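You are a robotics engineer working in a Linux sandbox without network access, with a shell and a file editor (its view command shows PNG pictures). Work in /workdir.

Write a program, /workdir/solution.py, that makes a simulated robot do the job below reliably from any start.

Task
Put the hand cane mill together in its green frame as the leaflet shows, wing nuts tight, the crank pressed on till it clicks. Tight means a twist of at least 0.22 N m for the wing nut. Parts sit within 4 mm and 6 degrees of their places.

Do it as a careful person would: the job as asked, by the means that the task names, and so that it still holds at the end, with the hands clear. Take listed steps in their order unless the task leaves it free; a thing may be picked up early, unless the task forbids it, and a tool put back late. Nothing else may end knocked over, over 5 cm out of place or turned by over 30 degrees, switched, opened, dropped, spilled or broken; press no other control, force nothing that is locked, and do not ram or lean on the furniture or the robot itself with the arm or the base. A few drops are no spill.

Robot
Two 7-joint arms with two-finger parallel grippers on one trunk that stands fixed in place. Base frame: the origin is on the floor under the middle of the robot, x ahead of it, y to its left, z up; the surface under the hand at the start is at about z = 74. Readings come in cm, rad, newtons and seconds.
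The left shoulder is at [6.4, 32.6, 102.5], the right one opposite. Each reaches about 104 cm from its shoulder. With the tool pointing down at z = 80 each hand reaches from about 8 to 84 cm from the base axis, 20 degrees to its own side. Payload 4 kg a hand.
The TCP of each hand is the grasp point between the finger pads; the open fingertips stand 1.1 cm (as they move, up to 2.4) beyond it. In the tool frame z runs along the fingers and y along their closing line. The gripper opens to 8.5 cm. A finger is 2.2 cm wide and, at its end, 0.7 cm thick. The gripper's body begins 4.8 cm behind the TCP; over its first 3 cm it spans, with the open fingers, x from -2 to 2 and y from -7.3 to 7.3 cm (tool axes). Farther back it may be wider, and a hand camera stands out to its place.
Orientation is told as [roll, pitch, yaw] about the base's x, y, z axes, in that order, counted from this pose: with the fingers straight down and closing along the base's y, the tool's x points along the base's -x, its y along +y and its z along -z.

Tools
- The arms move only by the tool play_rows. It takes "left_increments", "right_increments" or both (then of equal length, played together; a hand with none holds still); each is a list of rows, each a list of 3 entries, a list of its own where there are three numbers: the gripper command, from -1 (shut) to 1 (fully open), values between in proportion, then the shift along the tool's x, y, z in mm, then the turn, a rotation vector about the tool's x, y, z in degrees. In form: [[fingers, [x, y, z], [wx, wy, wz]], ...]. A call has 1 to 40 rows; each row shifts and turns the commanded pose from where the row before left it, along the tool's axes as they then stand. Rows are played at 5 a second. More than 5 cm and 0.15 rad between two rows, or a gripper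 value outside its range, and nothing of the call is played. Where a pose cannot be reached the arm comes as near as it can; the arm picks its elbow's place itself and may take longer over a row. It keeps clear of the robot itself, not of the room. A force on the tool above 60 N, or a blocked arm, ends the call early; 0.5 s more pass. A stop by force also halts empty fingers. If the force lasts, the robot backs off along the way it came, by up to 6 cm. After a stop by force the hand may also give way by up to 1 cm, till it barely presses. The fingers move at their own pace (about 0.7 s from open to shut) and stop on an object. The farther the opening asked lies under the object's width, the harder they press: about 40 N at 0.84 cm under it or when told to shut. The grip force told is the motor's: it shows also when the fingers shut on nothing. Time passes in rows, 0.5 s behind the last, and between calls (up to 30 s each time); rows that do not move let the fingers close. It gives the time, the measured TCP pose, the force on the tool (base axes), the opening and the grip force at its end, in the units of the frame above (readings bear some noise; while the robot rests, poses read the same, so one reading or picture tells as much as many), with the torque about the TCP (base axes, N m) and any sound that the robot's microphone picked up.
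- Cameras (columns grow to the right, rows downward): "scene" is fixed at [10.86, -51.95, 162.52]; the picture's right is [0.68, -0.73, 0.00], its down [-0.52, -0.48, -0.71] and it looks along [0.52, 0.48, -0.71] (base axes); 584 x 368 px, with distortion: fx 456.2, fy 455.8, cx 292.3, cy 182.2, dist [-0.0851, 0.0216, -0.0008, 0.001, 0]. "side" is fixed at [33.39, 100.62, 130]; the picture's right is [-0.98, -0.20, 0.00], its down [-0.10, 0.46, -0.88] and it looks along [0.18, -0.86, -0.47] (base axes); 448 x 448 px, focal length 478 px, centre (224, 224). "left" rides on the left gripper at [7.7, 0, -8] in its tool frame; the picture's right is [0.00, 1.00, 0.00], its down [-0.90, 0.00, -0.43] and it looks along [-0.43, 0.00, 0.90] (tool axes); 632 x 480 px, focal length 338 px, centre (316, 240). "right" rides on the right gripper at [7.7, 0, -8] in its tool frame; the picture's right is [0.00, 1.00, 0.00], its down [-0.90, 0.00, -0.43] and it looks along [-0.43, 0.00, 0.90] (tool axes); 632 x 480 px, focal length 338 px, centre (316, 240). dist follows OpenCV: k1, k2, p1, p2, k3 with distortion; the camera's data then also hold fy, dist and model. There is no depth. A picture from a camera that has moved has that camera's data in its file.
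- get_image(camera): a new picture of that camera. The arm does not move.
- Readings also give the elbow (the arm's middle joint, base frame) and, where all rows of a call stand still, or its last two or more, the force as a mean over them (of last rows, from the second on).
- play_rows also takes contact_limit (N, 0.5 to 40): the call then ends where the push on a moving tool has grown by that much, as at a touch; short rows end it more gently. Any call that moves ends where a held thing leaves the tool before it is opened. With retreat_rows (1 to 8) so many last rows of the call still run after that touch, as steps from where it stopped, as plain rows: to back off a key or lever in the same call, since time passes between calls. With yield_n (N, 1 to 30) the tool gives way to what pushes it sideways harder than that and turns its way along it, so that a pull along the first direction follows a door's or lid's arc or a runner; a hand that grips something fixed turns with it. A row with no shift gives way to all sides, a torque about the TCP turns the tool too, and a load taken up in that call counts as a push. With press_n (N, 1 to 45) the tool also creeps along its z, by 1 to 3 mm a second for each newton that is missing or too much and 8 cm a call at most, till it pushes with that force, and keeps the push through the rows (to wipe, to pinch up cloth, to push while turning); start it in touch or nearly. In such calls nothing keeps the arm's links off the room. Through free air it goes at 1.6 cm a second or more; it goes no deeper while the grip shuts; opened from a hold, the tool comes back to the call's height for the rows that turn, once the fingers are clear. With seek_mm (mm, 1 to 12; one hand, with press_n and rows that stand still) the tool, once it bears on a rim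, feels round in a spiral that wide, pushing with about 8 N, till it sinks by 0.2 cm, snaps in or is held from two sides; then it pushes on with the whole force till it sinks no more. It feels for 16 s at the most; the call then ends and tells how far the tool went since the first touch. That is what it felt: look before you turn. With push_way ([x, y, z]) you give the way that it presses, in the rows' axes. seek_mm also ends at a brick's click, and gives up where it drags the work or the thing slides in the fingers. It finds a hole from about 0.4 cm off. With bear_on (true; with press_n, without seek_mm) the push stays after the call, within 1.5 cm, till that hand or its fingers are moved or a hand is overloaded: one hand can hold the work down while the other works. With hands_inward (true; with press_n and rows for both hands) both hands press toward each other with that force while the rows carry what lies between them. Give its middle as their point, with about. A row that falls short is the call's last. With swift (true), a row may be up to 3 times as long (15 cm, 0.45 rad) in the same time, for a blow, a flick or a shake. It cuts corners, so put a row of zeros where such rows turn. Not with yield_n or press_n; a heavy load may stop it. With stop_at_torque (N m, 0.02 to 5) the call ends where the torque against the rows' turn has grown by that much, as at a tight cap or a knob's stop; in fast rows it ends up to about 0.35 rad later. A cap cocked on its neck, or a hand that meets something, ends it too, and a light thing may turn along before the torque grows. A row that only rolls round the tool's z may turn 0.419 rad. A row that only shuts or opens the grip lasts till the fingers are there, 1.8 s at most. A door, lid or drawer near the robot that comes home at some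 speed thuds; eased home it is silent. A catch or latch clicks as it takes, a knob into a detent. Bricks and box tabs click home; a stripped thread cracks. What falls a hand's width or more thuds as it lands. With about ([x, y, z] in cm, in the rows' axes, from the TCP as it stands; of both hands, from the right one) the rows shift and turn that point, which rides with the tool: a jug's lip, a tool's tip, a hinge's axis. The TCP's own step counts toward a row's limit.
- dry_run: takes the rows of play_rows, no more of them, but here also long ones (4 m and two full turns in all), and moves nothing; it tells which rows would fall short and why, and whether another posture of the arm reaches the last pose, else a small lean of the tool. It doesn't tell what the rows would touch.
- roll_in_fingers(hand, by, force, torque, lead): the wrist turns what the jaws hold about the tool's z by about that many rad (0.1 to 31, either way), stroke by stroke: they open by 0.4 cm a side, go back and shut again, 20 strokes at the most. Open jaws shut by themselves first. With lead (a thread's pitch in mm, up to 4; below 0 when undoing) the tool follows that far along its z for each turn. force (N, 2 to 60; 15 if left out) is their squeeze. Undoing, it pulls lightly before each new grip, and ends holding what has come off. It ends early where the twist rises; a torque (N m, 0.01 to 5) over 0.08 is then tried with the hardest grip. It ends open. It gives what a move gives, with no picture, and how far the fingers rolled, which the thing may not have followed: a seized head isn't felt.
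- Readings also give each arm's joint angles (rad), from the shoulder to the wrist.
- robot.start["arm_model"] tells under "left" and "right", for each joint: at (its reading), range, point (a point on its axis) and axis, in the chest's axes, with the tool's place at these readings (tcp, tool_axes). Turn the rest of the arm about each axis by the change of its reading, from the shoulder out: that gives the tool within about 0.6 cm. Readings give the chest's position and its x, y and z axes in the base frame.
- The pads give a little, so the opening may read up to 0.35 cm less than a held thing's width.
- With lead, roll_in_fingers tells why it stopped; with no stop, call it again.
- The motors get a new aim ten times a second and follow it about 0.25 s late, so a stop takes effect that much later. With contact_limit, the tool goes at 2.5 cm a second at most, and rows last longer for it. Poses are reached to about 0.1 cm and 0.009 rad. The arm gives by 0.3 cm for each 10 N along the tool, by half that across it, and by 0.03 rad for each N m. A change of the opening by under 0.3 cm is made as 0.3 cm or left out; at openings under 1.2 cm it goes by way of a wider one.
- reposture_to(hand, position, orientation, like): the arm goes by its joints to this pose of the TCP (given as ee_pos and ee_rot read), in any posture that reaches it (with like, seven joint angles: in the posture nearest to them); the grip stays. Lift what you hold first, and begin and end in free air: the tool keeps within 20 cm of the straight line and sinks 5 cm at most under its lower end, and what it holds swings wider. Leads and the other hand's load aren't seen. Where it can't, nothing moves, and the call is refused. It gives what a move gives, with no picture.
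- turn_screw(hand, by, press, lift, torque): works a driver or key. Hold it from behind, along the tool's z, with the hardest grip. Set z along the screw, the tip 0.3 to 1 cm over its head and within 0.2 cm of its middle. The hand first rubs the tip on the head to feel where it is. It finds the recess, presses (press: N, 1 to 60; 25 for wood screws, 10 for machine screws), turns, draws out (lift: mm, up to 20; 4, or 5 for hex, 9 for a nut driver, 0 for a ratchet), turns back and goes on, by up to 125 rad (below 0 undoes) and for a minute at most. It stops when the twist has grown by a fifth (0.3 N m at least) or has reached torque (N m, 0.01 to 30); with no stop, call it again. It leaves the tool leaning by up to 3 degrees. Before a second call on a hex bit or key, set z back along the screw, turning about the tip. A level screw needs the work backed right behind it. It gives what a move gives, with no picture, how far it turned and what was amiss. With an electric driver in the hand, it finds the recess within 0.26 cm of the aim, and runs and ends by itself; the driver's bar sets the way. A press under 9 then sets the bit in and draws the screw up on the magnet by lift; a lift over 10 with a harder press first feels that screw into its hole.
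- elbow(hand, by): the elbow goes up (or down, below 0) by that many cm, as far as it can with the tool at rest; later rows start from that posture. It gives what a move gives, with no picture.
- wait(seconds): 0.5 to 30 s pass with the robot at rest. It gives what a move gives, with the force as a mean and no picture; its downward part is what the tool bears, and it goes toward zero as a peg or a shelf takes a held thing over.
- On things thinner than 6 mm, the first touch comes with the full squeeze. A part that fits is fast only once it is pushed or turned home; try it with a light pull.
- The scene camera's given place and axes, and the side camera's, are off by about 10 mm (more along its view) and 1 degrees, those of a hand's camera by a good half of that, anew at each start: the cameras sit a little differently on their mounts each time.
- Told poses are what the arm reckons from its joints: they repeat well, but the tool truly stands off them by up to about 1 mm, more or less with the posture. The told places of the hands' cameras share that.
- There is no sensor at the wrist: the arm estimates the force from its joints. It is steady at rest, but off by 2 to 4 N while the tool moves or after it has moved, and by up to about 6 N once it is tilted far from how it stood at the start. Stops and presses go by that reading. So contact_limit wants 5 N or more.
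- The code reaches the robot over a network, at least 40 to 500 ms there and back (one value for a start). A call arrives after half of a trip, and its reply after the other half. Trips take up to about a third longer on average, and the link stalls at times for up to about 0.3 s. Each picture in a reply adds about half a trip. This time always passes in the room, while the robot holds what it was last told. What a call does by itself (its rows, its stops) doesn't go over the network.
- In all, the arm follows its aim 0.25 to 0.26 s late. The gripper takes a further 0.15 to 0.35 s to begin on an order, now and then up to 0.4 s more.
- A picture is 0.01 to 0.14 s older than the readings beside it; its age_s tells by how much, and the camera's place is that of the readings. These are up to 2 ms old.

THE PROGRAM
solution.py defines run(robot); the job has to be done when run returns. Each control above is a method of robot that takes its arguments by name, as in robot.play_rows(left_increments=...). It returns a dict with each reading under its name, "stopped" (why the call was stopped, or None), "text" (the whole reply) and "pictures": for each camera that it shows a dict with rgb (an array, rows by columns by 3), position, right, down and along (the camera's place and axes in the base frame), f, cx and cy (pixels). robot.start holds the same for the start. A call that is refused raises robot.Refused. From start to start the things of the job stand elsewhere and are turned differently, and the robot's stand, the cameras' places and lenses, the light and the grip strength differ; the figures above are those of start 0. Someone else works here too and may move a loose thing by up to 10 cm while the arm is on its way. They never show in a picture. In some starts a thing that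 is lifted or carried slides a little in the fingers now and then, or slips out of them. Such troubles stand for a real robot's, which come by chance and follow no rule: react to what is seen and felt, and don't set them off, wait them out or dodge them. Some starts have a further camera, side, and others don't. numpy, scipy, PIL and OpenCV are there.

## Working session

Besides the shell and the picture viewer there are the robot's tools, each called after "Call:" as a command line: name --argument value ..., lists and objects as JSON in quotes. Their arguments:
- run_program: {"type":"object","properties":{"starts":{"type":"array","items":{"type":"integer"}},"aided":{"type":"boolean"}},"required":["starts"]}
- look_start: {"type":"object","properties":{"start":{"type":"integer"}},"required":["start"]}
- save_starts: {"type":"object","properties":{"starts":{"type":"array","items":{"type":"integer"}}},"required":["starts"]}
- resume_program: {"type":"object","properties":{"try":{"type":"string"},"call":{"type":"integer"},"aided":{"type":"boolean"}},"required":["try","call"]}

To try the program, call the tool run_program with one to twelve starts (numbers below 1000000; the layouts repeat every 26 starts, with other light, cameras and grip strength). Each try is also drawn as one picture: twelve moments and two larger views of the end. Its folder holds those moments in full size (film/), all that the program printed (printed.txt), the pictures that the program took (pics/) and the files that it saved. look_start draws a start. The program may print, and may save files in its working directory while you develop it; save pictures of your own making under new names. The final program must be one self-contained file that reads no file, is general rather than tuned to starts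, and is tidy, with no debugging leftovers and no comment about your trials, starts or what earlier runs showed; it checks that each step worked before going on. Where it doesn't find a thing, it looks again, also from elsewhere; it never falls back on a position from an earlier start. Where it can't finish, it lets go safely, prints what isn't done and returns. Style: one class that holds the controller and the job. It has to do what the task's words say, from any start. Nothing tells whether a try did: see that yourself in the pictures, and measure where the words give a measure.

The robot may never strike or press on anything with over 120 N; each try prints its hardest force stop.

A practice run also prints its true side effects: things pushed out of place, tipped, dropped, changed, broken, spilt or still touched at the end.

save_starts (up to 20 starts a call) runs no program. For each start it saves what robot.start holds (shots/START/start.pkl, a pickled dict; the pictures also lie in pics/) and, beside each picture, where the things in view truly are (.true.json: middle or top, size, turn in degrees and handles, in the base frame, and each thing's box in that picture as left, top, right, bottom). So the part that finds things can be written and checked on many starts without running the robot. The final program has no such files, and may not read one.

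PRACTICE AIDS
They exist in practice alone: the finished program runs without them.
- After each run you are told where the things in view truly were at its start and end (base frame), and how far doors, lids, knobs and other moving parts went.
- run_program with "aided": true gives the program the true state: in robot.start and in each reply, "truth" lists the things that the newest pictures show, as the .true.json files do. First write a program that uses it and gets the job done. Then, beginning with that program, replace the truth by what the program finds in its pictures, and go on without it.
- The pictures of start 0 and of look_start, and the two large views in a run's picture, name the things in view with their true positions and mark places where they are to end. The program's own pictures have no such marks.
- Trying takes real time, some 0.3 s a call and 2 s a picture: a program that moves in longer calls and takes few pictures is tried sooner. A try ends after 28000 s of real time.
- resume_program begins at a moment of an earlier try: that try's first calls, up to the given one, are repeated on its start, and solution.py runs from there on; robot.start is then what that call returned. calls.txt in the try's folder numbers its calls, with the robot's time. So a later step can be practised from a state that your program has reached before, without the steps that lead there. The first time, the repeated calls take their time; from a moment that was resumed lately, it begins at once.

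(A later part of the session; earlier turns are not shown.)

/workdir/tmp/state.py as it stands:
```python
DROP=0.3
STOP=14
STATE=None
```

```bash
cd /workdir && ls && wc -l src/*.py && grep -n "match.own" src/*.py
```

```text
__pycache__
build.sh
det.py
dev.sh
ed.py
exp
fake.py
findset.py
lab.py
old
ov.py
pics
plantest.py
runs
shots
solution.py
src
start0
stress.py
surv.py
tmp
tools_ba.py
tools_fit.py
tools_g.py
tools_m.py
tools_r.py
   88 src/a_head.py
  102 src/b_model.py
  126 src/c_shapes.py
  114 src/d_see.py
  110 src/e_find.py
  123 src/f_arm.py
  160 src/g_kinds.py
  162 src/h_move.py
  253 src/i_sight.py
  134 src/j_plan.py
  216 src/k_skills.py
  111 src/l_job.py
    4 src/z_run.py
 1703 total
src/i_sight.py:73:                    matches.append(match);match.own=own.matched/(views[0].focal * kind.model.radius / nearest)
```

```bash
cd /workdir && cat exp/dev.py && cat exp/main.py && cat dev.sh build.sh
```

```text
import pickle,time,base64,zlib,traceback
np.set_printoptions(precision=2,suppress=True,linewidth=190)
class Dev(MillAssembler):
    verbose=False;setbacks=[];aim=None;finding=False;truth=();clicked=False;n=0;clock=0;tag='';pic=0
    def log(self,*a):
        open('log.txt','a').write('%d t%.0f '%(self.n,self.clock)+' '.join(str(x) for x in a)+'\n')
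    def call(self,name,**k):
        r=super().call(name,**k);self.n+=1;self.clock=r.get('clock',self.clock);self.last=r
        if name=='get_image':
            self.pic=self.n;self.truth=r.get('truth') or ()
            if isinstance(self.truth,dict): self.truth=self.truth.get('things',())
        elif name=='play_rows':
            h='left' if 'left_increments' in k else 'right'
            if self.verbose or r['stopped'] or len(k)>1 or abs(k[h+'_increments'][0][2][2]-4)<1e-3: self.log('  rows',len(k[h+'_increments']),{a:b for a,b in k.items() if 'incr' not in a},r[h+'_ee_pos'],'F',r[h+'_wrist_force'],'T',r[h+'_wrist_torque'][2],'w',r[h+'_gripper_width'],(r['stopped'] or '')[:110])
            extra=[x for x in r if not x.startswith(('left_','right_','chest','clock','text','stopped','pictures','truth')) and 'joints allow' not in x]
            if extra: self.log('  extra',{x:r[x] for x in extra})
        else: self.log(' ',name,r['stopped'])
        return r
    drops=None
    def follow_route(self,arm,target):
        if DROP and arm.held:
            if self.drops is None: self.rng=np.random.default_rng(int(abs(self.frame.pose[0,3])*1e5));self.drops={k for k in range(14) if self.rng.random()<DROP};self.log('DROPS',self.drops)
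            path=next(self.routes(arm,target),None)
            if self.k in self.drops and path and self.rng.random()<.8:
                self.drops.remove(self.k);n=min(len(path),int(self.rng.integers(3,12)));self.play(arm,path[:n]);self.log('DROPPED',arm.held.kind.name,arm.held.pose[:3,3])
                self.set_fingers(arm,min(arm.grip.width+.8,8.5));self.call('wait',seconds=1);self.set_fingers(arm,0);raise RuntimeError('dropped')
        t=time.process_time();c=self.clock;ok=super().follow_route(arm,target)
        self.log(' route',arm.name,ok,target[:3,3],'err',np.round(apart(arm.at,target),2),'cpu%.1f %.0fs'%(time.process_time()-t,self.clock-c),np.array(self.last.get(arm.name+'_joint angles',0)));return ok
    def look(self,arm):
        v=super().look(arm);v.n=self.n;v.im=None;v.width=arm.width;self.view=v;return v
    def draw(self,v,thing,T):
        if v.im is None: v.im=cv2.resize(v.rgb,None,fx=1.5,fy=1.5,interpolation=cv2.INTER_CUBIC)
        C=inv(v.camera)@T;s=sight_of(v,thing.kind.model,C,self.blockers(v,thing),3);m=misses(s,place(C,s.points),0.9)[1]
        for p,w in zip(s.start,m): cv2.circle(v.im,tuple(np.round((p+.5)*1.5-.5).astype(int)),1,(0,255,255) if w>.4 else (255,0,0),-1)
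        cv2.imwrite('o%04d.jpg'%v.n,v.im[...,::-1])
        return (s.length@np.minimum(1.3*m,1))/(s.length.sum()+60),s.length.sum()
    def dump(self,v,what,thing,T):
        pickle.dump(dict(what=what,rgb=v.rgb,f=v.focal,c=v.centre+.5,tool=v.tool,camera=v.camera,widths=[a.width for a in self.arms],width=v.width,thing=([t is thing for t in self.things]+[True]).index(True),before=T,after=thing.pose,truth=self.truth,level=self.level,things=[(t.kind.name,t.pose) for t in self.things]),open('v%04d_%s.pkl'%(v.n,what),'wb'))
    def check_place(self,thing,v):
        T=thing.pose;ok=super().check_place(thing,v);d=untwist(inv(T)@thing.pose);self.dump(v,'place',thing,T)
        self.log(' place',thing.kind.name,ok,'q%.2f L%.0f'%self.draw(v,thing,thing.pose),place(thing.pose,thing.kind.model.middle),'d',d[:3],np.degrees(d[3:]));return ok
    def best_match(self,thing,views,*a,**k):
        m=super().best_match(thing,views,*a,**k)
        if self.finding:
            self.dump(views[-1],'find',thing,m.pose);self.log(' find',thing.kind.name,len(views),'q%.2f'%m.support,place(m.pose,thing.kind.model.middle),m.pose[2,:3],self.true(thing))
            if m.support: self.draw(views[-1],thing,m.pose)
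        elif not hasattr(thing,'seen'): self.log(' survey',thing.kind.name,'q%.2f'%m.support,place(m.pose,thing.kind.model.middle))
        return m
    def tumbled_match(self,thing,views,*a):
        t=time.process_time();m=super().tumbled_match(thing,views,*a);self.log(' tumbled q%.2f'%m.support,place(m.pose,thing.kind.model.middle),m.pose[2,:3],'cpu%.0f'%(time.process_time()-t))
        for v in views[:-1]: self.dump(v,'find',thing,m.pose)
        return m
    def true(self,thing):
        w=thing.kind.name.split()
        return [(t['centre'],t['yaw'],t['tilt']) for t in self.truth if all(x in t['name'] for x in w)]
    def find_again(self,thing):
        self.finding=True;self.log('FIND',thing.kind.name)
        try: super().find_again(thing)
        finally: self.finding=False
    def plan_rough(self,thing,step):
        t=time.process_time();f=super().plan_rough(thing,step);T=f and thing.pose@f.grasp.tool;self.log('ROUGH',f and (f.arm.name,f.grasp.width,T[:3,2],T[:3,1]),'cpu%.1f'%(time.process_time()-t));return f
    def set_aside(self,arm):
        self.log('ASIDE');super().set_aside(arm)
    def check_grip(self,arm,v):
        G=arm.grip.tool;th=arm.held;T=th.pose
        try: super().check_grip(arm,v)
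        finally:
            d=untwist(shift(z=-1.5)@inv(arm.grip.tool)@G@shift(z=1.5));self.dump(v,'grip',th,T)
            self.log(' grip',th.kind.name,'q%.2f L%.0f'%self.draw(v,th,th.pose),'d',d[:3],np.degrees(d[3:]),'w',arm.width)
    def drift(self,v,near):
        D=self.D=super().drift(v,near);self.log(' drift q%.2f L%.0f'%self.draw(v,self.frame,D@self.frame.pose),place(D,near)-near,np.degrees(untwist(D)[3:]));return D
    def sight(self,arm,stop):
        p=super().sight(arm,stop);d=arm.held.pose@inv(p[-1])
        self.log(' off seat',arm.held.pose[:3,3]-p[-1][:3,3],np.degrees(untwist(d)[3:]));return p
    def sits(self,arm,thing,seat):
        ok=super().sits(arm,thing,seat);self.dump(self.view,'sits',thing,seat);self.log('SITS',thing.kind.name,ok,'q%.2f L%.0f'%self.draw(self.view,thing,self.D@thing.pose),thing.pose[:3,3]-seat[:3,3],np.degrees(untwist(thing.pose@inv(seat))[3:]));return ok
    def measure_nut(self,arm,nut,near,seat):
        T=super().measure_nut(arm,nut,near,seat);self.dump(self.view,'nut',nut,near);self.log(' nut','q%.2f L%.0f'%self.draw(self.view,nut,self.D@nut.pose),nut.pose[:3,3]-seat[:3,3],'vs hand',T[:3,3]-near[:3,3]);return T
    def tighten(self,arm,idle):
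        ok=super().tighten(arm,idle);self.log(' tighten',ok,arm.torque[2],idle,arm.width);return ok
    def plan(self,thing,step):
        t=time.process_time();leg=super().plan(thing,step)
        if not leg: self.log('PLAN none',thing.kind.name);return leg
        def de(T):
            z=T[:3,2];return 'lean%.0f@%.0f cam%.0f'%(np.degrees(np.arccos(-z[2].clip(-1,1))),np.degrees(np.arctan2(z[1],z[0])),np.degrees(np.arctan2(T[1,0],T[0,0])))
        self.log('PLAN',thing.kind.name,leg.arm.name,'held' if leg.arm.held else '','w%.1f cost%.1f legs%d'%(leg.grasp.width,leg.cost,leg.legs),de(thing.pose@leg.grasp.tool),'->',de(leg.stop.pose@leg.grasp.tool),leg.stop.pose[:3,3],'cpu%.1f'%(time.process_time()-t));return leg
    def calibrate(self,arm,views):
        super().calibrate(arm,views);x=untwist(inv(MOUNT)@arm.mount);self.log('CAL',arm.name,x[:3],np.degrees(x[3:]),self.frame.pose[:3,3],np.degrees(untwist(self.frame.pose)[5]).round(2))
    def survey(self):
        super().survey()
        self.log('SURVEY',[(t.kind.name,place(t.pose,t.kind.model.middle)[:2].round(1).tolist()) for t in self.things])
    def report(self,trouble):
        self.log('TROUBLE',trouble,[l.strip()[-40:] for l in traceback.format_exc().split('\n') if 'File' in l][-4:]);print(self.n,trouble)
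    def fit(self,step):
        self.k=[i for i,s in enumerate(make_steps()) if s.name==step.name and np.allclose(s.seats[0],step.seats[0])][0];super().fit(step)
    def advance(self,thing,step):
        self.save();return super().advance(thing,step)
    def save(self):
        st=dict(k=self.k,level=self.level,clock=self.clock,n=self.n,things=[dict(vars(t),kind=t.kind.name) for t in self.things],arms=[dict(vars(a),held=[t is a.held for t in self.things].index(True) if a.held else None) for a in self.arms])
        pickle.dump(st,open('s%04d.pkl'%self.n,'wb'));self.log('STATE step',self.k)
    def load(self,st):
        self.kinds=make_kinds();self.level=st['level'];self.k=st['k'];self.n=st['n'];self.clock=st['clock']
        self.things=[Record(**dict(dict(seen=True,seats=[]),**dict(t,kind=self.kinds[t['kind']]))) for t in st['things']];self.frame=self.things[0]
        self.arms=[Record(**dict(dict(dict(way_out=[]),**a),held=None if a['held'] is None else self.things[a['held']])) for a in st['arms']]
class Counting:
    def __init__(s,robot): s.r=robot;s.start=robot.start;s.Refused=robot.Refused
    def __getattr__(s,n): return getattr(s.r,n)
    def dry_run(s,**k):
        r=s.r.dry_run(**k);s.m.n+=1
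        if 'short' in r['text']: s.m.log('  dry',r['text'][:200])
        return r
def start_dev(robot):
    c=Counting(robot)
    if STATE: m=Dev.__new__(Dev);m.robot=c;m.load(pickle.loads(zlib.decompress(base64.b64decode(STATE))));m.last={}
    else: m=Dev(c);m.k=0;m.last={}
    c.m=m
    return m
def run(robot):
    m=start_dev(robot)
    try:
        if not STATE: m.survey()
        else: m.call('wait',seconds=0.5)
        for step in make_steps()[m.k:STOP]: m.fit(step)
        m.k=STOP;m.save();print('DONE')
    except Exception as e:
        m.log(traceback.format_exc());print(repr(e)[:200])
    m.stand_clear()
    if robot.start.get('truth'): m.log(m.call('get_image',camera='scene').get('truth'))
    print('k',m.k,'n',m.n)
#!/bin/bash
# dev.sh STOP [state.pkl] [main file]
cd /workdir
python - "$@" <<'P'
import sys,zlib,base64
st=repr(base64.b64encode(zlib.compress(open(sys.argv[2],'rb').read())).decode()) if len(sys.argv)>2 and sys.argv[2]!='-' else 'None'
open('tmp/state.py','w').write('DROP=%s\nSTOP=%s\nSTATE=%s\n'%(__import__('os').environ.get('DROP',0),sys.argv[1],st))
P
./build.sh exp/dev.py tmp/state.py ${3:-exp/main.py}
#!/bin/bash
# build.sh            -> final solution; build.sh exp/x.py -> sources + experiment (own run())
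cd /workdir
if [ -z "$1" ]; then cat src/[a-z]_*.py > solution.py; else cat src/[a-y]_*.py "$@" > solution.py; fi
python -m py_compile solution.py && wc -l solution.py
```

```bash
cd /workdir && sed -i 's/matches.append(match);match.own=.*/matches.append(match)/' src/i_sight.py && cat src/a_head.py src/b_model.py src/c_shapes.py
```

```text
"""Puts the hand cane mill together, in the order of its leaflet.

Every part has a model made of convex solids. The hand cameras are calibrated on the frame, parts are
found by fitting the edges of their models to the pictures, and the same models keep the hands clear.
Lengths are in cm, poses are 4 x 4 matrices.
"""
import contextlib
import functools
import itertools
from types import SimpleNamespace as Record

import cv2
import numpy as np
from scipy.spatial import ConvexHull
from scipy.spatial.transform import Rotation

X, Y, Z = np.eye(3)


# ---------------------------------------------------------------- poses

def pose(at=(0, 0, 0), rot=None):
    out = np.eye(4)
    out[:3, 3] = at
    if rot is not None:
        out[:3, :3] = rot
    return out


def shift(x=0.0, y=0.0, z=0.0):
    return pose((x, y, z))


def turn(axis, degrees):
    return pose(rot=Rotation.from_rotvec(np.radians(degrees) * np.asarray(axis, float)).as_matrix())


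def twist(v):
    """The pose for a shift and a rotation vector."""
    return pose(v[:3], Rotation.from_rotvec(v[3:6]).as_matrix())


def untwist(T):
    return np.r_[T[:3, 3], Rotation.from_matrix(T[:3, :3]).as_rotvec()]


def inv(T):
    return pose(-T[:3, :3].T @ T[:3, 3], T[:3, :3].T)


def place(T, points):
    return np.asarray(points) @ T[:3, :3].T + T[:3, 3]


def moved(T, by):
    """T shifted along the base's axes."""
    return pose(by) @ T


def apart(A, B):
    """Distance and angle (degrees) between two poses."""
    v = untwist(inv(A) @ B)
    return np.linalg.norm(v[:3]), np.degrees(np.linalg.norm(v[3:]))


def unlike(A, B):
    """One measure for how far two poses differ; 20 degrees count as a centimetre."""
    return np.dot(apart(A, B), (1, 0.05))


def between(A, B, share):
    v = untwist(inv(A) @ B)
    return A @ twist(v * share)


def azimuth(v):
    return np.degrees(np.arctan2(v[1], v[0]))


def level_change(A, B, point):
    """The shift of a point and the turn about the vertical that lead from the pose A to B."""
    R = B[:3, :3] @ A[:3, :3].T
    return pose(place(B, point)) @ turn(Z, azimuth((R[0, 0] + R[1, 1], R[1, 0] - R[0, 1]))) @ pose(-place(A, point))


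def unit(v):
    return v / np.maximum(np.linalg.norm(v, axis=-1, keepdims=True), 1e-9)



# ---------------------------------------------------------------- solids and their edges

def box(xs, ys, zs):
    return np.array(list(itertools.product(xs, ys, zs)), float)


def prism(axis, ends, outline):
    """A convex outline, given in the other two axes, drawn out along an axis (0, 1 or 2)."""
    return np.vstack([np.insert(np.array(outline, float), axis, end, axis=1) for end in ends])


def circle(axis, level, at, radius, sides=24):
    angles = (np.arange(sides) + 0.5) * 2 * np.pi / sides
    return prism(axis, [level], np.array(at) + radius * np.c_[np.cos(angles), np.sin(angles)])


def rod(axis, at, *stations, sides=24):
    """A round solid from its (level, radius) stations."""
    return np.vstack([circle(axis, level, at, radius, sides) for level, radius in stations])


def both(axis, *solids):
    """The solids and their mirror images."""
    return [solid * np.where(np.arange(3) == axis, sign, 1) for solid in solids for sign in (1, -1)]


def make_model(solids, outlines=(), step=0.25):
    """A union of convex solids, with points along its edges and along outlines drawn on it."""
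    planes, edges = [], []
    for solid in solids:
        hull = ConvexHull(solid)
        faces = hull.equations
        planes.append(faces[np.unique(faces.round(4) + 0.0, axis=0, return_index=True)[1]])
        for face, k in np.argwhere(hull.neighbors > np.arange(len(faces))[:, None]):
            normals = faces[[face, hull.neighbors[face, k]], :3]
            if normals[0] @ normals[1] < 0.9999:
                edges.append(np.r_[solid[np.delete(hull.simplices[face], k)], normals])
    for outline in outlines:
        edges += [np.r_[[a, b], np.zeros((2, 3))] for a, b in zip(outline, np.roll(outline, 1, axis=0))]
    corners, edges = np.vstack(solids), np.array(edges)
    model = Record(solids=solids, corners=corners, low=corners.min(0), high=corners.max(0), outlines={},
                   planes=np.vstack(planes).astype(np.float32), starts=np.cumsum([0] + [len(p) for p in planes[:-1]]))
    model.middle = (model.low + model.high) / 2
    model.radius = np.linalg.norm(corners - model.middle, axis=1).max()

    spans = edges[:, 1] - edges[:, 0]
    counts = np.ceil(np.linalg.norm(spans, axis=1) / step).astype(int)
    edge = np.repeat(np.arange(len(edges)), counts)
    steps, sides = (spans / counts[:, None])[edge], edges[edge, 2:]
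    points = edges[edge, 0] + steps * np.concatenate([np.arange(n) + 0.5 for n in counts])[:, None]
    across = np.cross(unit(steps), sides[:, 0])
    filled = np.mean([distance(model, points + 0.02 * (np.cos(a) * sides[:, 0] + np.sin(a) * across)) < 1e-4
                      for a in (np.arange(24) + 0.5) * np.pi / 12], axis=0)
    smooth = (sides[:, 0] * sides[:, 1]).sum(1) > 0.85
    keep = ~sides.any((1, 2)) | np.where(smooth, filled < 0.6, (filled < 0.41) | (np.abs(filled - 0.77) < 0.12))
    model.points, model.steps, model.sides, model.smooth = points[keep], steps[keep], sides[keep], smooth[keep]
    probes = np.r_[corners, points[filled < 0.7]]
    model.probes = probes[np.unique(np.round(probes / 0.3), axis=0, return_index=True)[1]]
    return model


def distance(model, points):
    """How far the points lie outside the model, at least; below zero inside."""
    heights = model.planes[:, :3] @ points.astype(np.float32).T + model.planes[:, 3:]
    ends = np.r_[model.starts[1:], len(heights)]
    return np.min([heights[a:b].max(0) for a, b in zip(model.starts, ends)], axis=0)


def gap(a, A, b, B, enough=2.0):
    """The room between two models at the poses A and B, up to what is enough."""
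    between_them = inv(B) @ A
    if np.linalg.norm(place(between_them, a.middle) - b.middle) > a.radius + b.radius + enough:
        return enough
    for one, other, T in ((a, b, between_them), (b, a, inv(between_them))):
        points = place(T, one.probes)
        points = points[((points > other.low - enough) & (points < other.high + enough)).all(1)]
        if len(points):
            enough = min(enough, float(distance(other, points).min()))
    return enough


def hides(model, points, eye, grow=-0.02):
    """Which points the model hides from the eye."""
    hidden = np.zeros(len(points), bool)
    near = np.linalg.norm(np.cross(unit(points - eye), model.middle - eye), axis=1) < model.radius + max(grow, 0)
    if near.any():
        at_point = points[near].astype(np.float32) @ model.planes[:, :3].T + (model.planes[:, 3] - np.float32(grow))
        drop = at_point - (model.planes[:, :3] @ eye + model.planes[:, 3] - grow).astype(np.float32)
        crossing = at_point / np.where(np.abs(drop) < 1e-6, np.float32(1e-6), drop)
        enter = np.maximum.reduceat(np.where(drop > -1e-6, crossing, 0), model.starts, axis=1)
        leave = np.minimum.reduceat(np.where(drop > -1e-6, 1, crossing), model.starts, axis=1)
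        hidden[near] = (np.maximum(enter, 0) < np.minimum(leave, 1)).any(1)
    return hidden


def visible(model, eye):
    """The edge points in sight of the eye, which is given in the model's axes."""
    facing = np.einsum("nij,nj->ni", model.sides, eye - model.points)
    seen = np.flatnonzero(np.where(model.smooth, facing[:, 0] * facing[:, 1] < 0, facing.max(1) >= 0))
    return seen[~hides(model, model.points[seen], eye)]


# ---------------------------------------------------------------- the shapes of the hand and of the mill

FULL_OPEN = 8.52
STUDS = ((1.9, 5.6), (-1.9, -5.6))


def fingertip(width):
    """How far the fingertips stand beyond the TCP at an opening."""
    return np.sqrt(5.75 ** 2 - (width / 2 - 0.57) ** 2) - 3.3


@functools.lru_cache(maxsize=64)
def hand_model(width):
    """The hand at an opening, in the tool's axes: as a whole, and its fingers alone."""
    def link(half, *joints):
        return np.vstack([rod(0, at, (-half, 0.6), (half, 0.6), sides=8) for at in joints])

    y, tip = width / 2, fingertip(width)
    swing = np.arctan2(tip + 3.3, y - 0.57) - 0.99
    knuckle, heel = (3.06 + 3.17 * np.cos(swing), -8.35 + 3.17 * np.sin(swing)), (y + 2.55, tip - 5.1)
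    fingers = both(1, box((-1.1, 1.1), (y, y + 0.72), (tip - 3.75, tip)),
                   np.r_[box((-0.8, 0.8), (y + 0.7, y + 1.3), (tip - 0.6,)), link(1.3, (y + 0.8, tip - 4.45), heel)],
                   link(1.95, (y + 0.8, tip - 4.45), (1.32, -7.75)), link(1.2, heel, knuckle, (3.06, -8.35)))
    body = [np.r_[box((-2, 2), (-2, 2), (-4.8,)), box((-2, 2), (-3.8, 3.8), (-7.8,))],
            np.r_[box((-2, 2), (-3.8, 3.8), (-7.8,)), rod(2, (0, 0), (-10, 3.9), (-14, 3.9), sides=12)],
            box((6.3, 9.7), (-1.4, 1.4), (-11.5, -7.8)), prism(1, (-1, 1), [(3, -11.5), (3, -13), (8, -12), (7, -10)]),
            box((3, 8), (-4.6, 4.6), (-16.5, -13.8)), box((-5.6, -3), (-1.7, 1.7), (-11.8, -7.9)),
            rod(2, (0, 0), (-14, 4.6), (-22, 4.6), (-27, 6.5), (-36, 6.5), sides=8)]
    return Record(whole=make_model(fingers + body, step=0.5), fingers=make_model(fingers, step=0.5))


def pads_model():
    """The finger pads of the open hand, as its camera sees them."""
    y, tip = FULL_OPEN / 2, fingertip(FULL_OPEN)
    outline = [(side * x, tip - z) for side in (1, -1) for x, z in ((1.08, 3.68), (1.08, 0.5), (0.93, 0.17), (0.6, 0))]
    pad = [(x, face, z) for x, z in outline for face in (y + 0.07 + 0.065 * x, y + 0.65)]
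    return make_model(both(1, np.array(pad)), step=0.15)


def frame_model():
    cheek = (5.0, 6.2)
    post = np.r_[box((1.1, 2.7), cheek, (6.7, 16.1)), box((1.3, 2.7), (5.2, 6.0), (16.4,))]
    return make_model(
        [box((-9.2, 6.8), (-7.97, 7.97), (0, 0.9)), box((-8.2, -7.8), (-4.3, 4.3), (0.9, 1.43)),
         box((5.4, 5.8), (-4.3, 4.3), (0.9, 1.43)), box((-3.29, 3.29), (6.2, 11.39), (4.4, 5.02))]
        + both(1, box((-8.2, 5.8), (4.3, 4.7), (0.9, 1.43)), box((-1.2, 1.2), (7.97, 10.2), (0, 0.45)),
               prism(1, cheek, [(-5, 0.9), (5, 0.9), (2.7, 6.7), (-2.7, 6.7)]),
               prism(1, cheek, [(-2.7, 7.1), (-2.7, 9.9), (-6.8, 9.9), (-6.8, 9.3)]),
               rod(2, (-4.2, 5.6), (9.9, 0.35), (11.28, 0.35), (11.5, 0.19), sides=16),
               box((-0.62, 0.62), (4.55, 6.65), (6.7, 7.8)),
               *both(0, post, box((0.62, 1.5), (4.55, 6.65), (6.7, 8.41))))
        + both(0, rod(2, (1.9, 10.2), (5.02, 0.35), (6.69, 0.35), (6.91, 0.19), sides=16))
        + [rod(2, stud, (16.4, 0.29), (18.55, 0.29), sides=16) for stud in STUDS])


def pan_model():
    def corner(a, b):
        return [(a, 0), (a, b - 0.6), (a - 0.18, b - 0.18), (a - 0.6, b), (0, b)]

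    outer, inner = corner(6.48, 4.18), corner(6.34, 4.04)
    walls = [prism(2, (0, 3.12), outer[i:i + 2] + inner[i:i + 2]) for i in range(4)]
    return make_model(both(0, *both(1, *walls, prism(2, (0, 0.14), inner + [(0, 0)]))))


def strainer_model():
    return make_model([box((-5.88, 5.88), (-3.59, 3.59), (0, 0.12))]
                      + both(0, box((5.88, 6.03), (-3.59, 3.59), (0, 1.1)), box((5.88, 6.03), (-1.4, 1.4), (1.1, 2.7)))
                      + both(1, box((-6.03, 6.03), (3.59, 3.77), (0, 1.1)), box((-6.03, 6.03), (3.77, 4.43), (0.95, 1.1))))


def roller_model(long):
    collar = [rod(1, (0, 0), (-7.9, 0.87), (-7.3, 0.87))] if long else []
    return make_model([rod(1, (0, 0), (-4.41, 2.03), (-4.15, 2.17), (4.15, 2.17), (4.41, 2.03)),
                       rod(1, (0, 0), (7.21, 2.52), (8.21, 2.52)),
                       rod(1, (0, 0), (-9.5 if long else -6.79, 0.59), (8.42, 0.59), sides=16)] + collar)


def block_model(height, grooves):
    arc = np.linspace(0, np.pi, 7)
    xs, zs = 0.62 * np.cos(arc), 0.62 * np.sin(arc)
    tops = height - zs * (grooves - 1)
    slices = [prism(1, (-1.05, 1.05), [(xs[k], z[k]) for k in (i, i + 1) for z in (zs, tops)]) for i in range(6)]
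    return make_model(slices + both(0, box((0.62, 1.06), (-1.05, 1.05), (0, height)),
                                    *both(1, box((1.06, 1.5), (0.655, 1.05), (0, height)))), step=0.15)


def guard_model():
    return make_model([box((-3.09, 3.09), (-0.27, 0.03), (0, 11.04)), box((-2.81, 2.81), (-2.1, -0.27), (10.76, 11.04)),
                       box((-3.09, 3.09), (0.03, 2.17), (0, 0.43)), box((-0.21, 0.21), (0.03, 1.97), (7.2, 11.0))]
                      + both(0, box((2.81, 3.09), (-2.1, -0.27), (0, 11.04))),
                      both(0, circle(2, 0.43, (1.9, 1.19), 0.43, 16)))


def bridge_model():
    return make_model([box((-2.69, 2.69), (-6.6, 6.6), (0, 0.79)), box((-0.52, 0.52), (-2.12, 2.12), (0.79, 2.47))],
                      [circle(2, 0.79, stud, 0.39, 16) for stud in STUDS])


def chute_model():
    return make_model([box((0.3, 2.85), (-6.59, 6.59), (0, 0.16)), box((-2.81, 0.3), (-2.96, 2.96), (0, 0.16))]
                      + both(1, box((-2.81, 2.85), (2.75, 2.96), (0.16, 2.0))),
                      both(1, circle(2, 0.16, (1.58, 5.6), 0.45, 16)))


def nut_model():
    wing = prism(1, (-0.15, 0.15), [(0.7, 0.24), (1.3, 0.6), (1.7, 1.5), (1.5, 2.1), (0.9, 2.0), (0.5, 1.1)])
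    return make_model([rod(2, (0, 0), (0, 0.85), (1.1, 0.64))] + both(0, wing),
                      [circle(2, 0, (0, 0), 0.42, 16), circle(2, 1.1, (0, 0), 0.34, 16)], step=0.12)


def crank_model():
    return make_model([rod(1, (0, 0), (-2.4, 1.2), (0, 1.2)), box((0, 8.5), (-2.34, -1.75), (-0.66, 0.66)),
                       rod(1, (8.5, 0), (-8.6, 0.89), (-8.2, 1.17), (-2.0, 1.17), (-1.6, 0.89))],
                      [circle(1, 0, (0, 0), 0.76)])


def rest_model():
    """The wooden rest of the rollers; their axes lie at x = +-4.1, z = 3.53."""
    stops = [box((x - 0.21, x + 0.21), (5.1, 6.1), (2.9, 3.7)) for x in (3.05, 5.15)]
    return make_model([box((-6.8, 6.8), (-7, 7), (0, 0.5))] + both(1, box((-6, 6), (5.1, 6.1), (0.5, 2.9)), *both(0, *stops)))


def leaflet_model():
    return make_model([prism(1, (-21.07, 21.07), [(0, 0.4), (0, 0), (15.2, 26.6), (19, 0)])], step=0.7)
```

```bash
cd /workdir && cat src/d_see.py src/e_find.py src/f_arm.py
```

```text
# ---------------------------------------------------------------- pictures

MODEL_ERROR, EDGE_RUN = 0.03, 2.5   # how far a model's edge may be off, and how much of it counts as one measurement


def make_view(rgb, focal, centre, **more):
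    """A hand camera's picture with the strength and the direction of its edges."""
    level = cv2.GaussianBlur(np.log(rgb.astype(np.float32) + 40), (0, 0), 0.7)
    dx, dy = (cv2.Scharr(level, -1, *order, scale=1 / 32) for order in ((1, 0), (0, 1)))
    field = np.dstack([(dx * dx - dy * dy).mean(2), (2 * dx * dy).mean(2)])
    strength = np.linalg.norm(field, axis=2) ** 0.5
    return Record(rgb=rgb, focal=focal, centre=np.array(centre) - 0.5, size=np.array(rgb.shape[1::-1]),
                  edges=field / (strength[..., None] + 1e-6),
                  floor=max(2.0 * float(np.percentile(strength, 35)), 0.005), **more)


def pixels_of(view, points):
    """Where points in the camera's axes show."""
    return points[..., :2] / np.maximum(points[..., 2:], 0.5) * view.focal + view.centre


def in_picture(view, points, border=3):
    pixels = pixels_of(view, points)
    return ((pixels > border) & (pixels < view.size - 1 - border)).all(-1) & (points[..., 2] > 1)


def edge_peaks(view, pixels, normals, reach, count=4):
    """Offsets and weights of the strongest edges that cross each normal within reach."""
    if not len(pixels):
        return np.zeros((2, 0, count))
    offsets = np.arange(-reach - 1, reach + 1.01, 0.5)
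    grid = (pixels[:, None] + offsets[:, None] * normals[:, None]).astype(np.float32)
    along = np.c_[-normals[:, 1], normals[:, 0]].astype(np.float32)[:, None]
    field = sum(cv2.remap(view.edges, grid + k * along, None, cv2.INTER_CUBIC) for k in (-1, 0, 1)) / 3
    double = np.c_[normals[:, 0] ** 2 - normals[:, 1] ** 2, 2 * normals[:, 0] * normals[:, 1]]
    profile = np.einsum("nsk,nk->ns", field, double)
    before, here, after = profile[:, :-2], profile[:, 1:-1], profile[:, 2:]
    aligned = here > 0.75 * np.linalg.norm(field, axis=2)[:, 1:-1]
    height = np.where((here > before) & (here >= after) & (here > view.floor) & aligned, here, 0)
    exact = offsets[1:-1] + 0.25 * (after - before) / np.maximum(2 * here - before - after, 1e-6)
    nearby = cv2.dilate(height, np.ones((1, 11)))
    weight = height / (height + 2.5 * view.floor) * (height / (nearby + 1e-6))
    best = np.argsort(-weight, axis=1)[:, :count]
    return np.take_along_axis(exact, best, 1).clip(-99, 99), np.take_along_axis(weight, best, 1)


def sight_of(view, model, T, blockers, reach):
    """The edges of a model at the pose T in the camera, paired with edges of the picture near them."""
    seen = visible(model, inv(T)[:3, 3])
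    points = place(T, model.points[seen])
    keep = in_picture(view, points)
    for other, S, grow in blockers:
        back = inv(S)
        keep[keep] = ~hides(other, place(back, points[keep]), back[:3, 3], grow)
    seen, points = seen[keep], points[keep]
    start = pixels_of(view, points)
    steps = pixels_of(view, points + model.steps[seen] @ T[:3, :3].T) - start
    normals = unit(np.c_[-steps[:, 1], steps[:, 0]])
    offsets, weights = edge_peaks(view, start, normals, reach)
    return Record(view=view, seen=seen, points=model.points[seen], start=start, normals=normals, offsets=offsets,
                  weights=weights, length=np.linalg.norm(steps, axis=1))


def misses(sight, points, spread):
    """Each point's distance from its edge, and how much it counts."""
    gaps = ((pixels_of(sight.view, points) - sight.start) * sight.normals).sum(1)[:, None] - sight.offsets
    likely = sight.weights * np.exp(-0.5 * (gaps / spread) ** 2)
    total = likely.sum(1)
    return (likely * gaps).sum(1) / (total + 1e-9), total / (total + 0.25)


def gain(match, other):
    """How much better one fit is borne out than another, judged by the edges that both have in sight."""
    common = np.minimum(match.lengths[1], other.lengths[1])
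    shares = [fit.lengths[0] / np.maximum(fit.lengths[1], 1e-6) for fit in (match, other)]
    return common @ (shares[0] - shares[1]) / (common.sum() + 60)


def fit_edges(scene, sigmas, reaches=(10, 5, 3), start=None):
    """Finds the unknowns that lay the models' edges onto those of the pictures.

    scene(x) lists (view, model, its pose in the camera, blockers); sigmas tell how far from zero each
    unknown may be. Returns the unknowns, and for each entry and edge point its matched and its visible length.
    """
    sigmas = np.asarray(sigmas, float)
    x = np.zeros(len(sigmas)) if start is None else np.array(start, float)
    for reach in reaches:
        entries = scene(x)
        sights = [sight_of(*entry, reach) for entry in entries]
        poses = np.array([entry[2] for entry in entries])
        rates = np.array([[entry[2] for entry in scene(x + 1e-5 * e)] for e in np.eye(len(x))])
        rates, origin = (rates - poses)[:, :, :3] / 1e-5, x
        for spread in np.geomspace(0.6 * reach, 0.22 * reach, 6):
            normal, pull = np.diag(sigmas ** -2), x / sigmas ** 2
            for k, sight in enumerate(sights):
                extended = np.c_[sight.points, np.ones(len(sight.points))]
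                points = extended @ (poses[k, :3] + np.tensordot(x - origin, rates[:, k], 1)).T
                miss, trust = misses(sight, points, spread)
                scale = sight.view.focal / points[:, 2]
                flat = sight.normals * scale[:, None]
                slopes = np.c_[flat, -(flat * points[:, :2]).sum(1) / points[:, 2]]
                jacobian = (slopes[:, :, None] * extended[:, None]).reshape(-1, 12) @ rates[:, k].reshape(-1, 12).T
                variance = 0.25 * max(spread, 0.7) ** 2 + (MODEL_ERROR * scale) ** 2
                weighted = jacobian.T * (trust * sight.length / (EDGE_RUN * scale * variance))
                normal, pull = normal + weighted @ jacobian, pull + weighted @ miss
            x = x - 1.3 * np.linalg.solve(normal, pull)
    lengths = []
    for sight, (_, model, T, _) in zip(sights, scene(x)):
        trust = np.minimum(1.3 * misses(sight, place(T, sight.points), 0.9)[1], 1)
        lengths.append(np.zeros((2, len(model.points))))
        lengths[-1][:, sight.seen] = trust * sight.length, sight.length
    return x, np.hstack(lengths)


# ---------------------------------------------------------------- searching the table

BINS, SAMPLES = 8, 56
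TABLE = np.array([(25, -70), (102, 70)])


def square(spot, reach):
    """The corners of the part of the table that lies round a spot."""
    return np.clip(np.add(spot[:2], [[-reach], [reach]]), *TABLE)


def silhouette(view, model, T):
    """Which pixels a model at the pose T in the camera covers."""
    mask = np.zeros(view.size[::-1], np.uint8)
    for solid in model.solids:
        points = place(T, solid)
        if points[:, 2].max() > 1:
            cv2.fillConvexPoly(mask, cv2.convexHull(pixels_of(view, points).round().astype(np.int32)), 1)
    return mask


def grown(image, radius):
    return cv2.dilate(image, cv2.getStructuringElement(cv2.MORPH_ELLIPSE, (2 * radius + 1, 2 * radius + 1)))


def responses(view, covered, radius):
    """For each direction and pixel, how surely an edge lies near; nothing where the picture is covered."""
    strength = np.linalg.norm(view.edges, axis=2)
    maps = np.zeros((BINS, view.size[1] + 2, view.size[0] + 2), np.float32)
    for k, angle in enumerate(np.arange(BINS) * 2 * np.pi / BINS):
        along = view.edges @ np.float32([np.cos(angle), np.sin(angle)])
        sure = (along - view.floor).clip(0) / (np.abs(along) + 2 * view.floor) * (along > 0.8 * strength) * ~covered
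        near = cv2.GaussianBlur(grown(sure, radius - 1), (0, 0), 0.5 * radius)
        maps[k, 1:-1, 1:-1] = (near - 0.6 * cv2.blur(near, (8 * radius, 8 * radius)) - 0.12) * ~covered
    return maps


def sphere(count):
    """Directions spread evenly all round."""
    z, angle = 1 - (2 * np.arange(count) + 1) / count, np.arange(count) * np.pi * (3 - 5 ** 0.5)
    return np.c_[np.sqrt(1 - z * z) * np.cos(angle), np.sqrt(1 - z * z) * np.sin(angle), z]


def outlines(model, ways):
    """Edge points and their directions, as a model shows them when it is seen from each of the ways."""
    sides = sphere(500)
    nearest = (ways @ sides.T).argmax(1)
    for k in set(nearest) - set(model.outlines):
        seen = visible(model, model.middle + 35 * sides[k])
        run = np.cumsum(np.linalg.norm(np.cross(model.steps[seen], sides[k]), axis=1))
        picks = seen[np.searchsorted(run, (np.arange(SAMPLES) + 0.5) / SAMPLES * run[-1])]
        model.outlines[k] = np.float32([model.points[picks], model.steps[picks]])
    return np.array([model.outlines[k] for k in nearest])


def match_outlines(view, maps, model, spots, poses):
    """How well the outlines match at each spot (they lie close together) and each pose, counted from the spot."""
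    back = inv(view.camera).astype(np.float32)
    middle = spots.mean(0)
    ways = np.einsum("kji,kj->ki", poses[:, :3, :3], view.camera[:3, 3] - middle - poses[:, :3, 3]) - model.middle
    turned = back[:3, :3] @ poses[:, :3].astype(np.float32)
    points, steps = np.moveaxis(outlines(model, ways) @ turned[:, None, :, :3].swapaxes(2, 3), 1, 0)
    points = points + turned[:, None, :, 3]
    here = points + place(back, middle)
    du, dv = np.moveaxis(pixels_of(view, here + steps) - pixels_of(view, here), -1, 0)
    bins = np.round(np.arctan2(-du, dv) * BINS / np.pi).astype(np.int32) % BINS
    x, y, z = (points[..., k] + place(back, spots.astype(np.float32))[:, k, None, None] for k in range(3))
    scale = np.float32(view.focal) / z.clip(0.5)
    u, v = ((w * scale + np.float32(centre + 1.5)).clip(0, size + 1).astype(np.int32)
            for w, centre, size in zip((x, y), view.centre, view.size))
    return maps.ravel().take((bins * maps.shape[1] + v) * maps.shape[2] + u).mean(2)


def search(views, covers, model, lies, area, level, count):
    """The likeliest poses of a model in any of the lies, between two corners of the table."""
    step = float(np.clip(model.radius / 7, 0.4, 1.2))
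    middle = np.r_[area.mean(0), level]
    maps, busy = [], []
    for view, covered in zip(views, covers):
        scale = view.focal / max(min(np.linalg.norm(view.camera[:3, 3] - middle), 38), 15)
        maps.append(responses(view, covered, max(round(0.55 * step * scale), 2)))
        busy.append(grown(np.uint8(maps[-1].max(0)[1:-1, 1:-1] > 0.2), round(0.5 * model.radius * scale)) > 0)
    found = []
    for lie in lies:
        yaws = np.linspace(0, lie.period, int(np.radians(lie.period) * model.radius / step) + 1, endpoint=False)
        poses = np.array([turn(Z, yaw) @ lie.pose for yaw in yaws])
        for x, y in itertools.product(*(np.arange(a, b, 8 * step) for a, b in area.T)):
            spots = box(x + step * np.arange(8), y + step * np.arange(8), (level,))
            votes, seeing = np.zeros(len(spots)), []
            for k, view in enumerate(views):
                points = place(inv(view.camera), spots + place(lie.pose, model.middle)[2] * Z)
                u, v = pixels_of(view, points).astype(int).clip(0, view.size - 1).T
                seen = in_picture(view, points) & ~covers[k][v, u]
                votes += seen * np.where(busy[k][v, u], 1, -2)
                seeing += [k] * int(seen.any())
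            spots = spots[votes > 0]
            if len(spots):
                scores = sum(match_outlines(views[k], maps[k], model, spots, poses) for k in seeing)
                for _ in range(3):
                    i, j = np.unravel_index(scores.argmax(), scores.shape)
                    found.append((scores[i, j] / len(seeing) ** 0.6, moved(poses[j], spots[i])))
                    alike = np.abs((yaws - yaws[j] + lie.period / 2) % lie.period - lie.period / 2) < 25
                    scores[np.ix_(np.linalg.norm(spots - spots[i], axis=1) < 4.5 * step, alike)] = -9
    best = []
    for _, T in sorted(found, key=lambda entry: -entry[0]):
        if len(best) < count and all(d > 2.5 * step or a > 20 for d, a in (apart(T, other) for other in best)):
            best.append(T)
    return best


# ---------------------------------------------------------------- the arms

DOWN = turn(Y, 180)
MOUNT = pose((7.707, 0, -7.94)) @ turn(Y, -25.52) @ turn(Z, 90)
SWIVELS = np.radians(np.arange(-30, 76, 15))


def make_arm(name, joints, chest):
    """An arm's measures, taken from its model with all joints turned back to zero."""
    T, points, axes = chest, [], []
    for at, point, axis in zip(joints["at"], joints["point"], unit(np.array(joints["axis"]))):
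        points.append(place(T, point))
        axes.append(T[:3, :3] @ axis)
        T = T @ pose(point) @ turn(axis, -np.degrees(at)) @ inv(pose(point))
    tool = T @ pose(joints["tcp"], Rotation.from_matrix(np.transpose(joints["tool_axes"])).as_matrix())
    upper, fore, hand = np.diff([points[1][2], points[3][2], points[5][2], tool[2, 3]])
    return Record(name=name, side=np.sign(axes[0][2]), shoulder=np.r_[points[0][:2], points[1][2]], upper=upper,
                  fore=fore, hand=hand, upright=tool[:3, :3], limits=np.array(joints["range"]).T,
                  mount=MOUNT, opening=FULL_OPEN, held=None, grip=None, parked=False, way_out=[])


def bend(axes, way):
    """Turns axes about their z and then their y till z points along the way: both angles and the new axes."""
    x, y, z = np.moveaxis(np.einsum("...ji,...j->...i", axes, way), -1, 0)
    spin, lean = np.arctan2(y, x), np.arccos(z.clip(-1, 1))
    across = np.einsum("...ij,...j->...i", axes, np.stack([-np.sin(spin), np.cos(spin), 0 * x], -1))
    return spin, lean, np.stack([np.cross(across, way), across, way], -1)


def postures(arm, poses):
    """For each pose the joint angles at several places of the elbow and wrist, and how awkward each is."""
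    poses = np.asarray(poses)[:, None]
    reach = poses[..., :3, 3] - arm.hand * poses[..., :3, 2] - arm.shoulder
    span, way = np.linalg.norm(reach, axis=-1, keepdims=True), unit(reach)
    along = ((arm.upper ** 2 - arm.fore ** 2 + span ** 2) / (2 * span)).clip(-arm.upper, arm.upper)
    up = unit(Z - way * way[..., 2:])
    outward = np.cos(SWIVELS)[:, None] * up + arm.side * np.sin(SWIVELS)[:, None] * np.cross(way, up)
    elbow = along * way + np.sqrt(arm.upper ** 2 - along ** 2) * outward
    q1, q2, axes = bend(np.eye(3), unit(elbow))
    q3, q4, axes = bend(axes, unit(reach - elbow))
    backward = np.abs(q1) + np.abs(q3) > np.pi
    q1, q2, q3 = q1 + np.pi * backward, np.where(backward, -q2, q2), q3 + np.pi * backward
    q5, q6, axes = bend(axes, poses[..., :3, 2] + 0 * elbow)
    rolled = np.swapaxes(axes, -1, -2) @ poses[..., :3, :3] @ arm.upright.T
    q7 = np.arctan2(rolled[..., 1, 0], rolled[..., 0, 0])
    angles = np.concatenate([np.stack([q1, q2, -q3, q4, -q5, q6, -q7], -1),
                             np.stack([q1, q2, -q3, q4, np.pi - q5, -q6, np.pi - q7], -1)], 1)
    angles = (angles * np.resize((arm.side, 1), 7) + np.pi) % (2 * np.pi) - np.pi
    margin = np.minimum(angles - arm.limits[0], arm.limits[1] - angles).min(-1)
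    stretch = span[..., 0] - arm.upper - arm.fore
    cramped = (16 - reach[..., 0]).clip(0) + 1.5 * (arm.side * reach[..., 1] - 52).clip(0)
    cost = (4 * (0.3 - margin).clip(0) + 3 * (0.45 - np.abs(angles[..., 5])).clip(0) + 0.05 * (stretch + 6).clip(0) ** 2
            + 0.5 * np.abs(np.tile(SWIVELS, 2) - 0.45) + 0.3 * np.abs(angles[..., 4]) + 0.1 * cramped
            + 1.5 * (angles[..., 5] < 0) + 0.5 * (np.abs(angles[..., 6]) - 2).clip(0))
    return angles, np.where((margin < 0.05) | (stretch > -0.3), np.inf, cost)


def posture_for(arm, T):
    """The most comfortable joint angles at a pose."""
    angles, cost = postures(arm, [T])
    return angles[0, cost.argmin()]


def reaches(arm, poses):
    return np.isfinite(postures(arm, poses)[1].min(1))


def leaning(lean, toward, roll):
    """A tool that leans from the vertical toward an azimuth; at roll 0 its camera is on that side."""
    return turn(Z, toward) @ turn(Y, 180 - lean) @ turn(Z, 180 + roll)


def looking(tool, target, distance):
    """The tool, shifted so that its camera looks at the target from a distance."""
    camera = tool @ MOUNT
    return moved(tool, target - camera[:3, 3] - distance * camera[:3, 2])


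def drawn_in(arm, T):
    """T, leant away from the shoulder and then brought toward it, as far as it takes to be within easy reach."""
    outward = unit((T[:3, 3] - arm.shoulder) * (1, 1, 0))
    for lean, back in [(lean, 0) for lean in range(0, 30, 3)] + [(30, back) for back in range(40)]:
        near = pose(T[:3, 3] - back * outward, (turn(np.cross(outward, Z), lean * (T[2, 2] < -0.6)) @ T)[:3, :3])
        if np.linalg.norm(place(near, -arm.hand * Z) - arm.shoulder) < arm.upper + arm.fore - 1.5:
            break
    return near


def backed(arm, T, back):
    """The tool drawn back along its fingers, as straight as the arm's reach allows."""
    return drawn_in(arm, T @ shift(z=-back))


def sweep(A, B, winding=0, pace=None):
    """Poses from A to B, with so many further whole turns about the tool's z.

    They lie a pace apart; with no pace they are set for a brisk move that starts and ends softly.
    """
    axis = np.cross(A[:3, 2], B[:3, 2])
    swing = np.degrees(np.arctan2(np.linalg.norm(axis), A[:3, 2] @ B[:3, 2]))
    left = inv(turn(unit(axis), swing) @ A) @ B
    roll = np.degrees(np.arctan2(left[1, 0], left[0, 0])) + 360 * winding
    length = apart(A, B)[0]
    count = int(max(length / pace if pace else max(length / 3, length ** 0.5), np.hypot(swing, roll) / 5.4)) + 1
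    shares = np.arange(1, count + 1) / count
    return [pose(A[:3, 3] + share * (B - A)[:3, 3], (turn(unit(axis), share * swing) @ A @ turn(Z, share * roll))[:3, :3])
            for share in (shares if pace else shares ** 2 * (3 - 2 * shares))]


def through(poses, pace=None):
    return [T for A, B in zip(poses, poses[1:]) for T in sweep(A, B, 0, pace)]


def rows_for(start, poses, opening):
    steps = [untwist(inv(A) @ B) for A, B in zip([start] + poses, poses)]
    return [[2 * opening / FULL_OPEN - 1, (10 * step[:3]).tolist(), np.degrees(step[3:]).tolist()] for step in steps]


def unwinds(arm, poses):
    """Whether the last joint would have to pass its end on the way through the poses."""
    return bool((np.abs(np.diff(postures(arm, poses)[0][:, len(SWIVELS) // 2, 6])) > np.pi).any())
```

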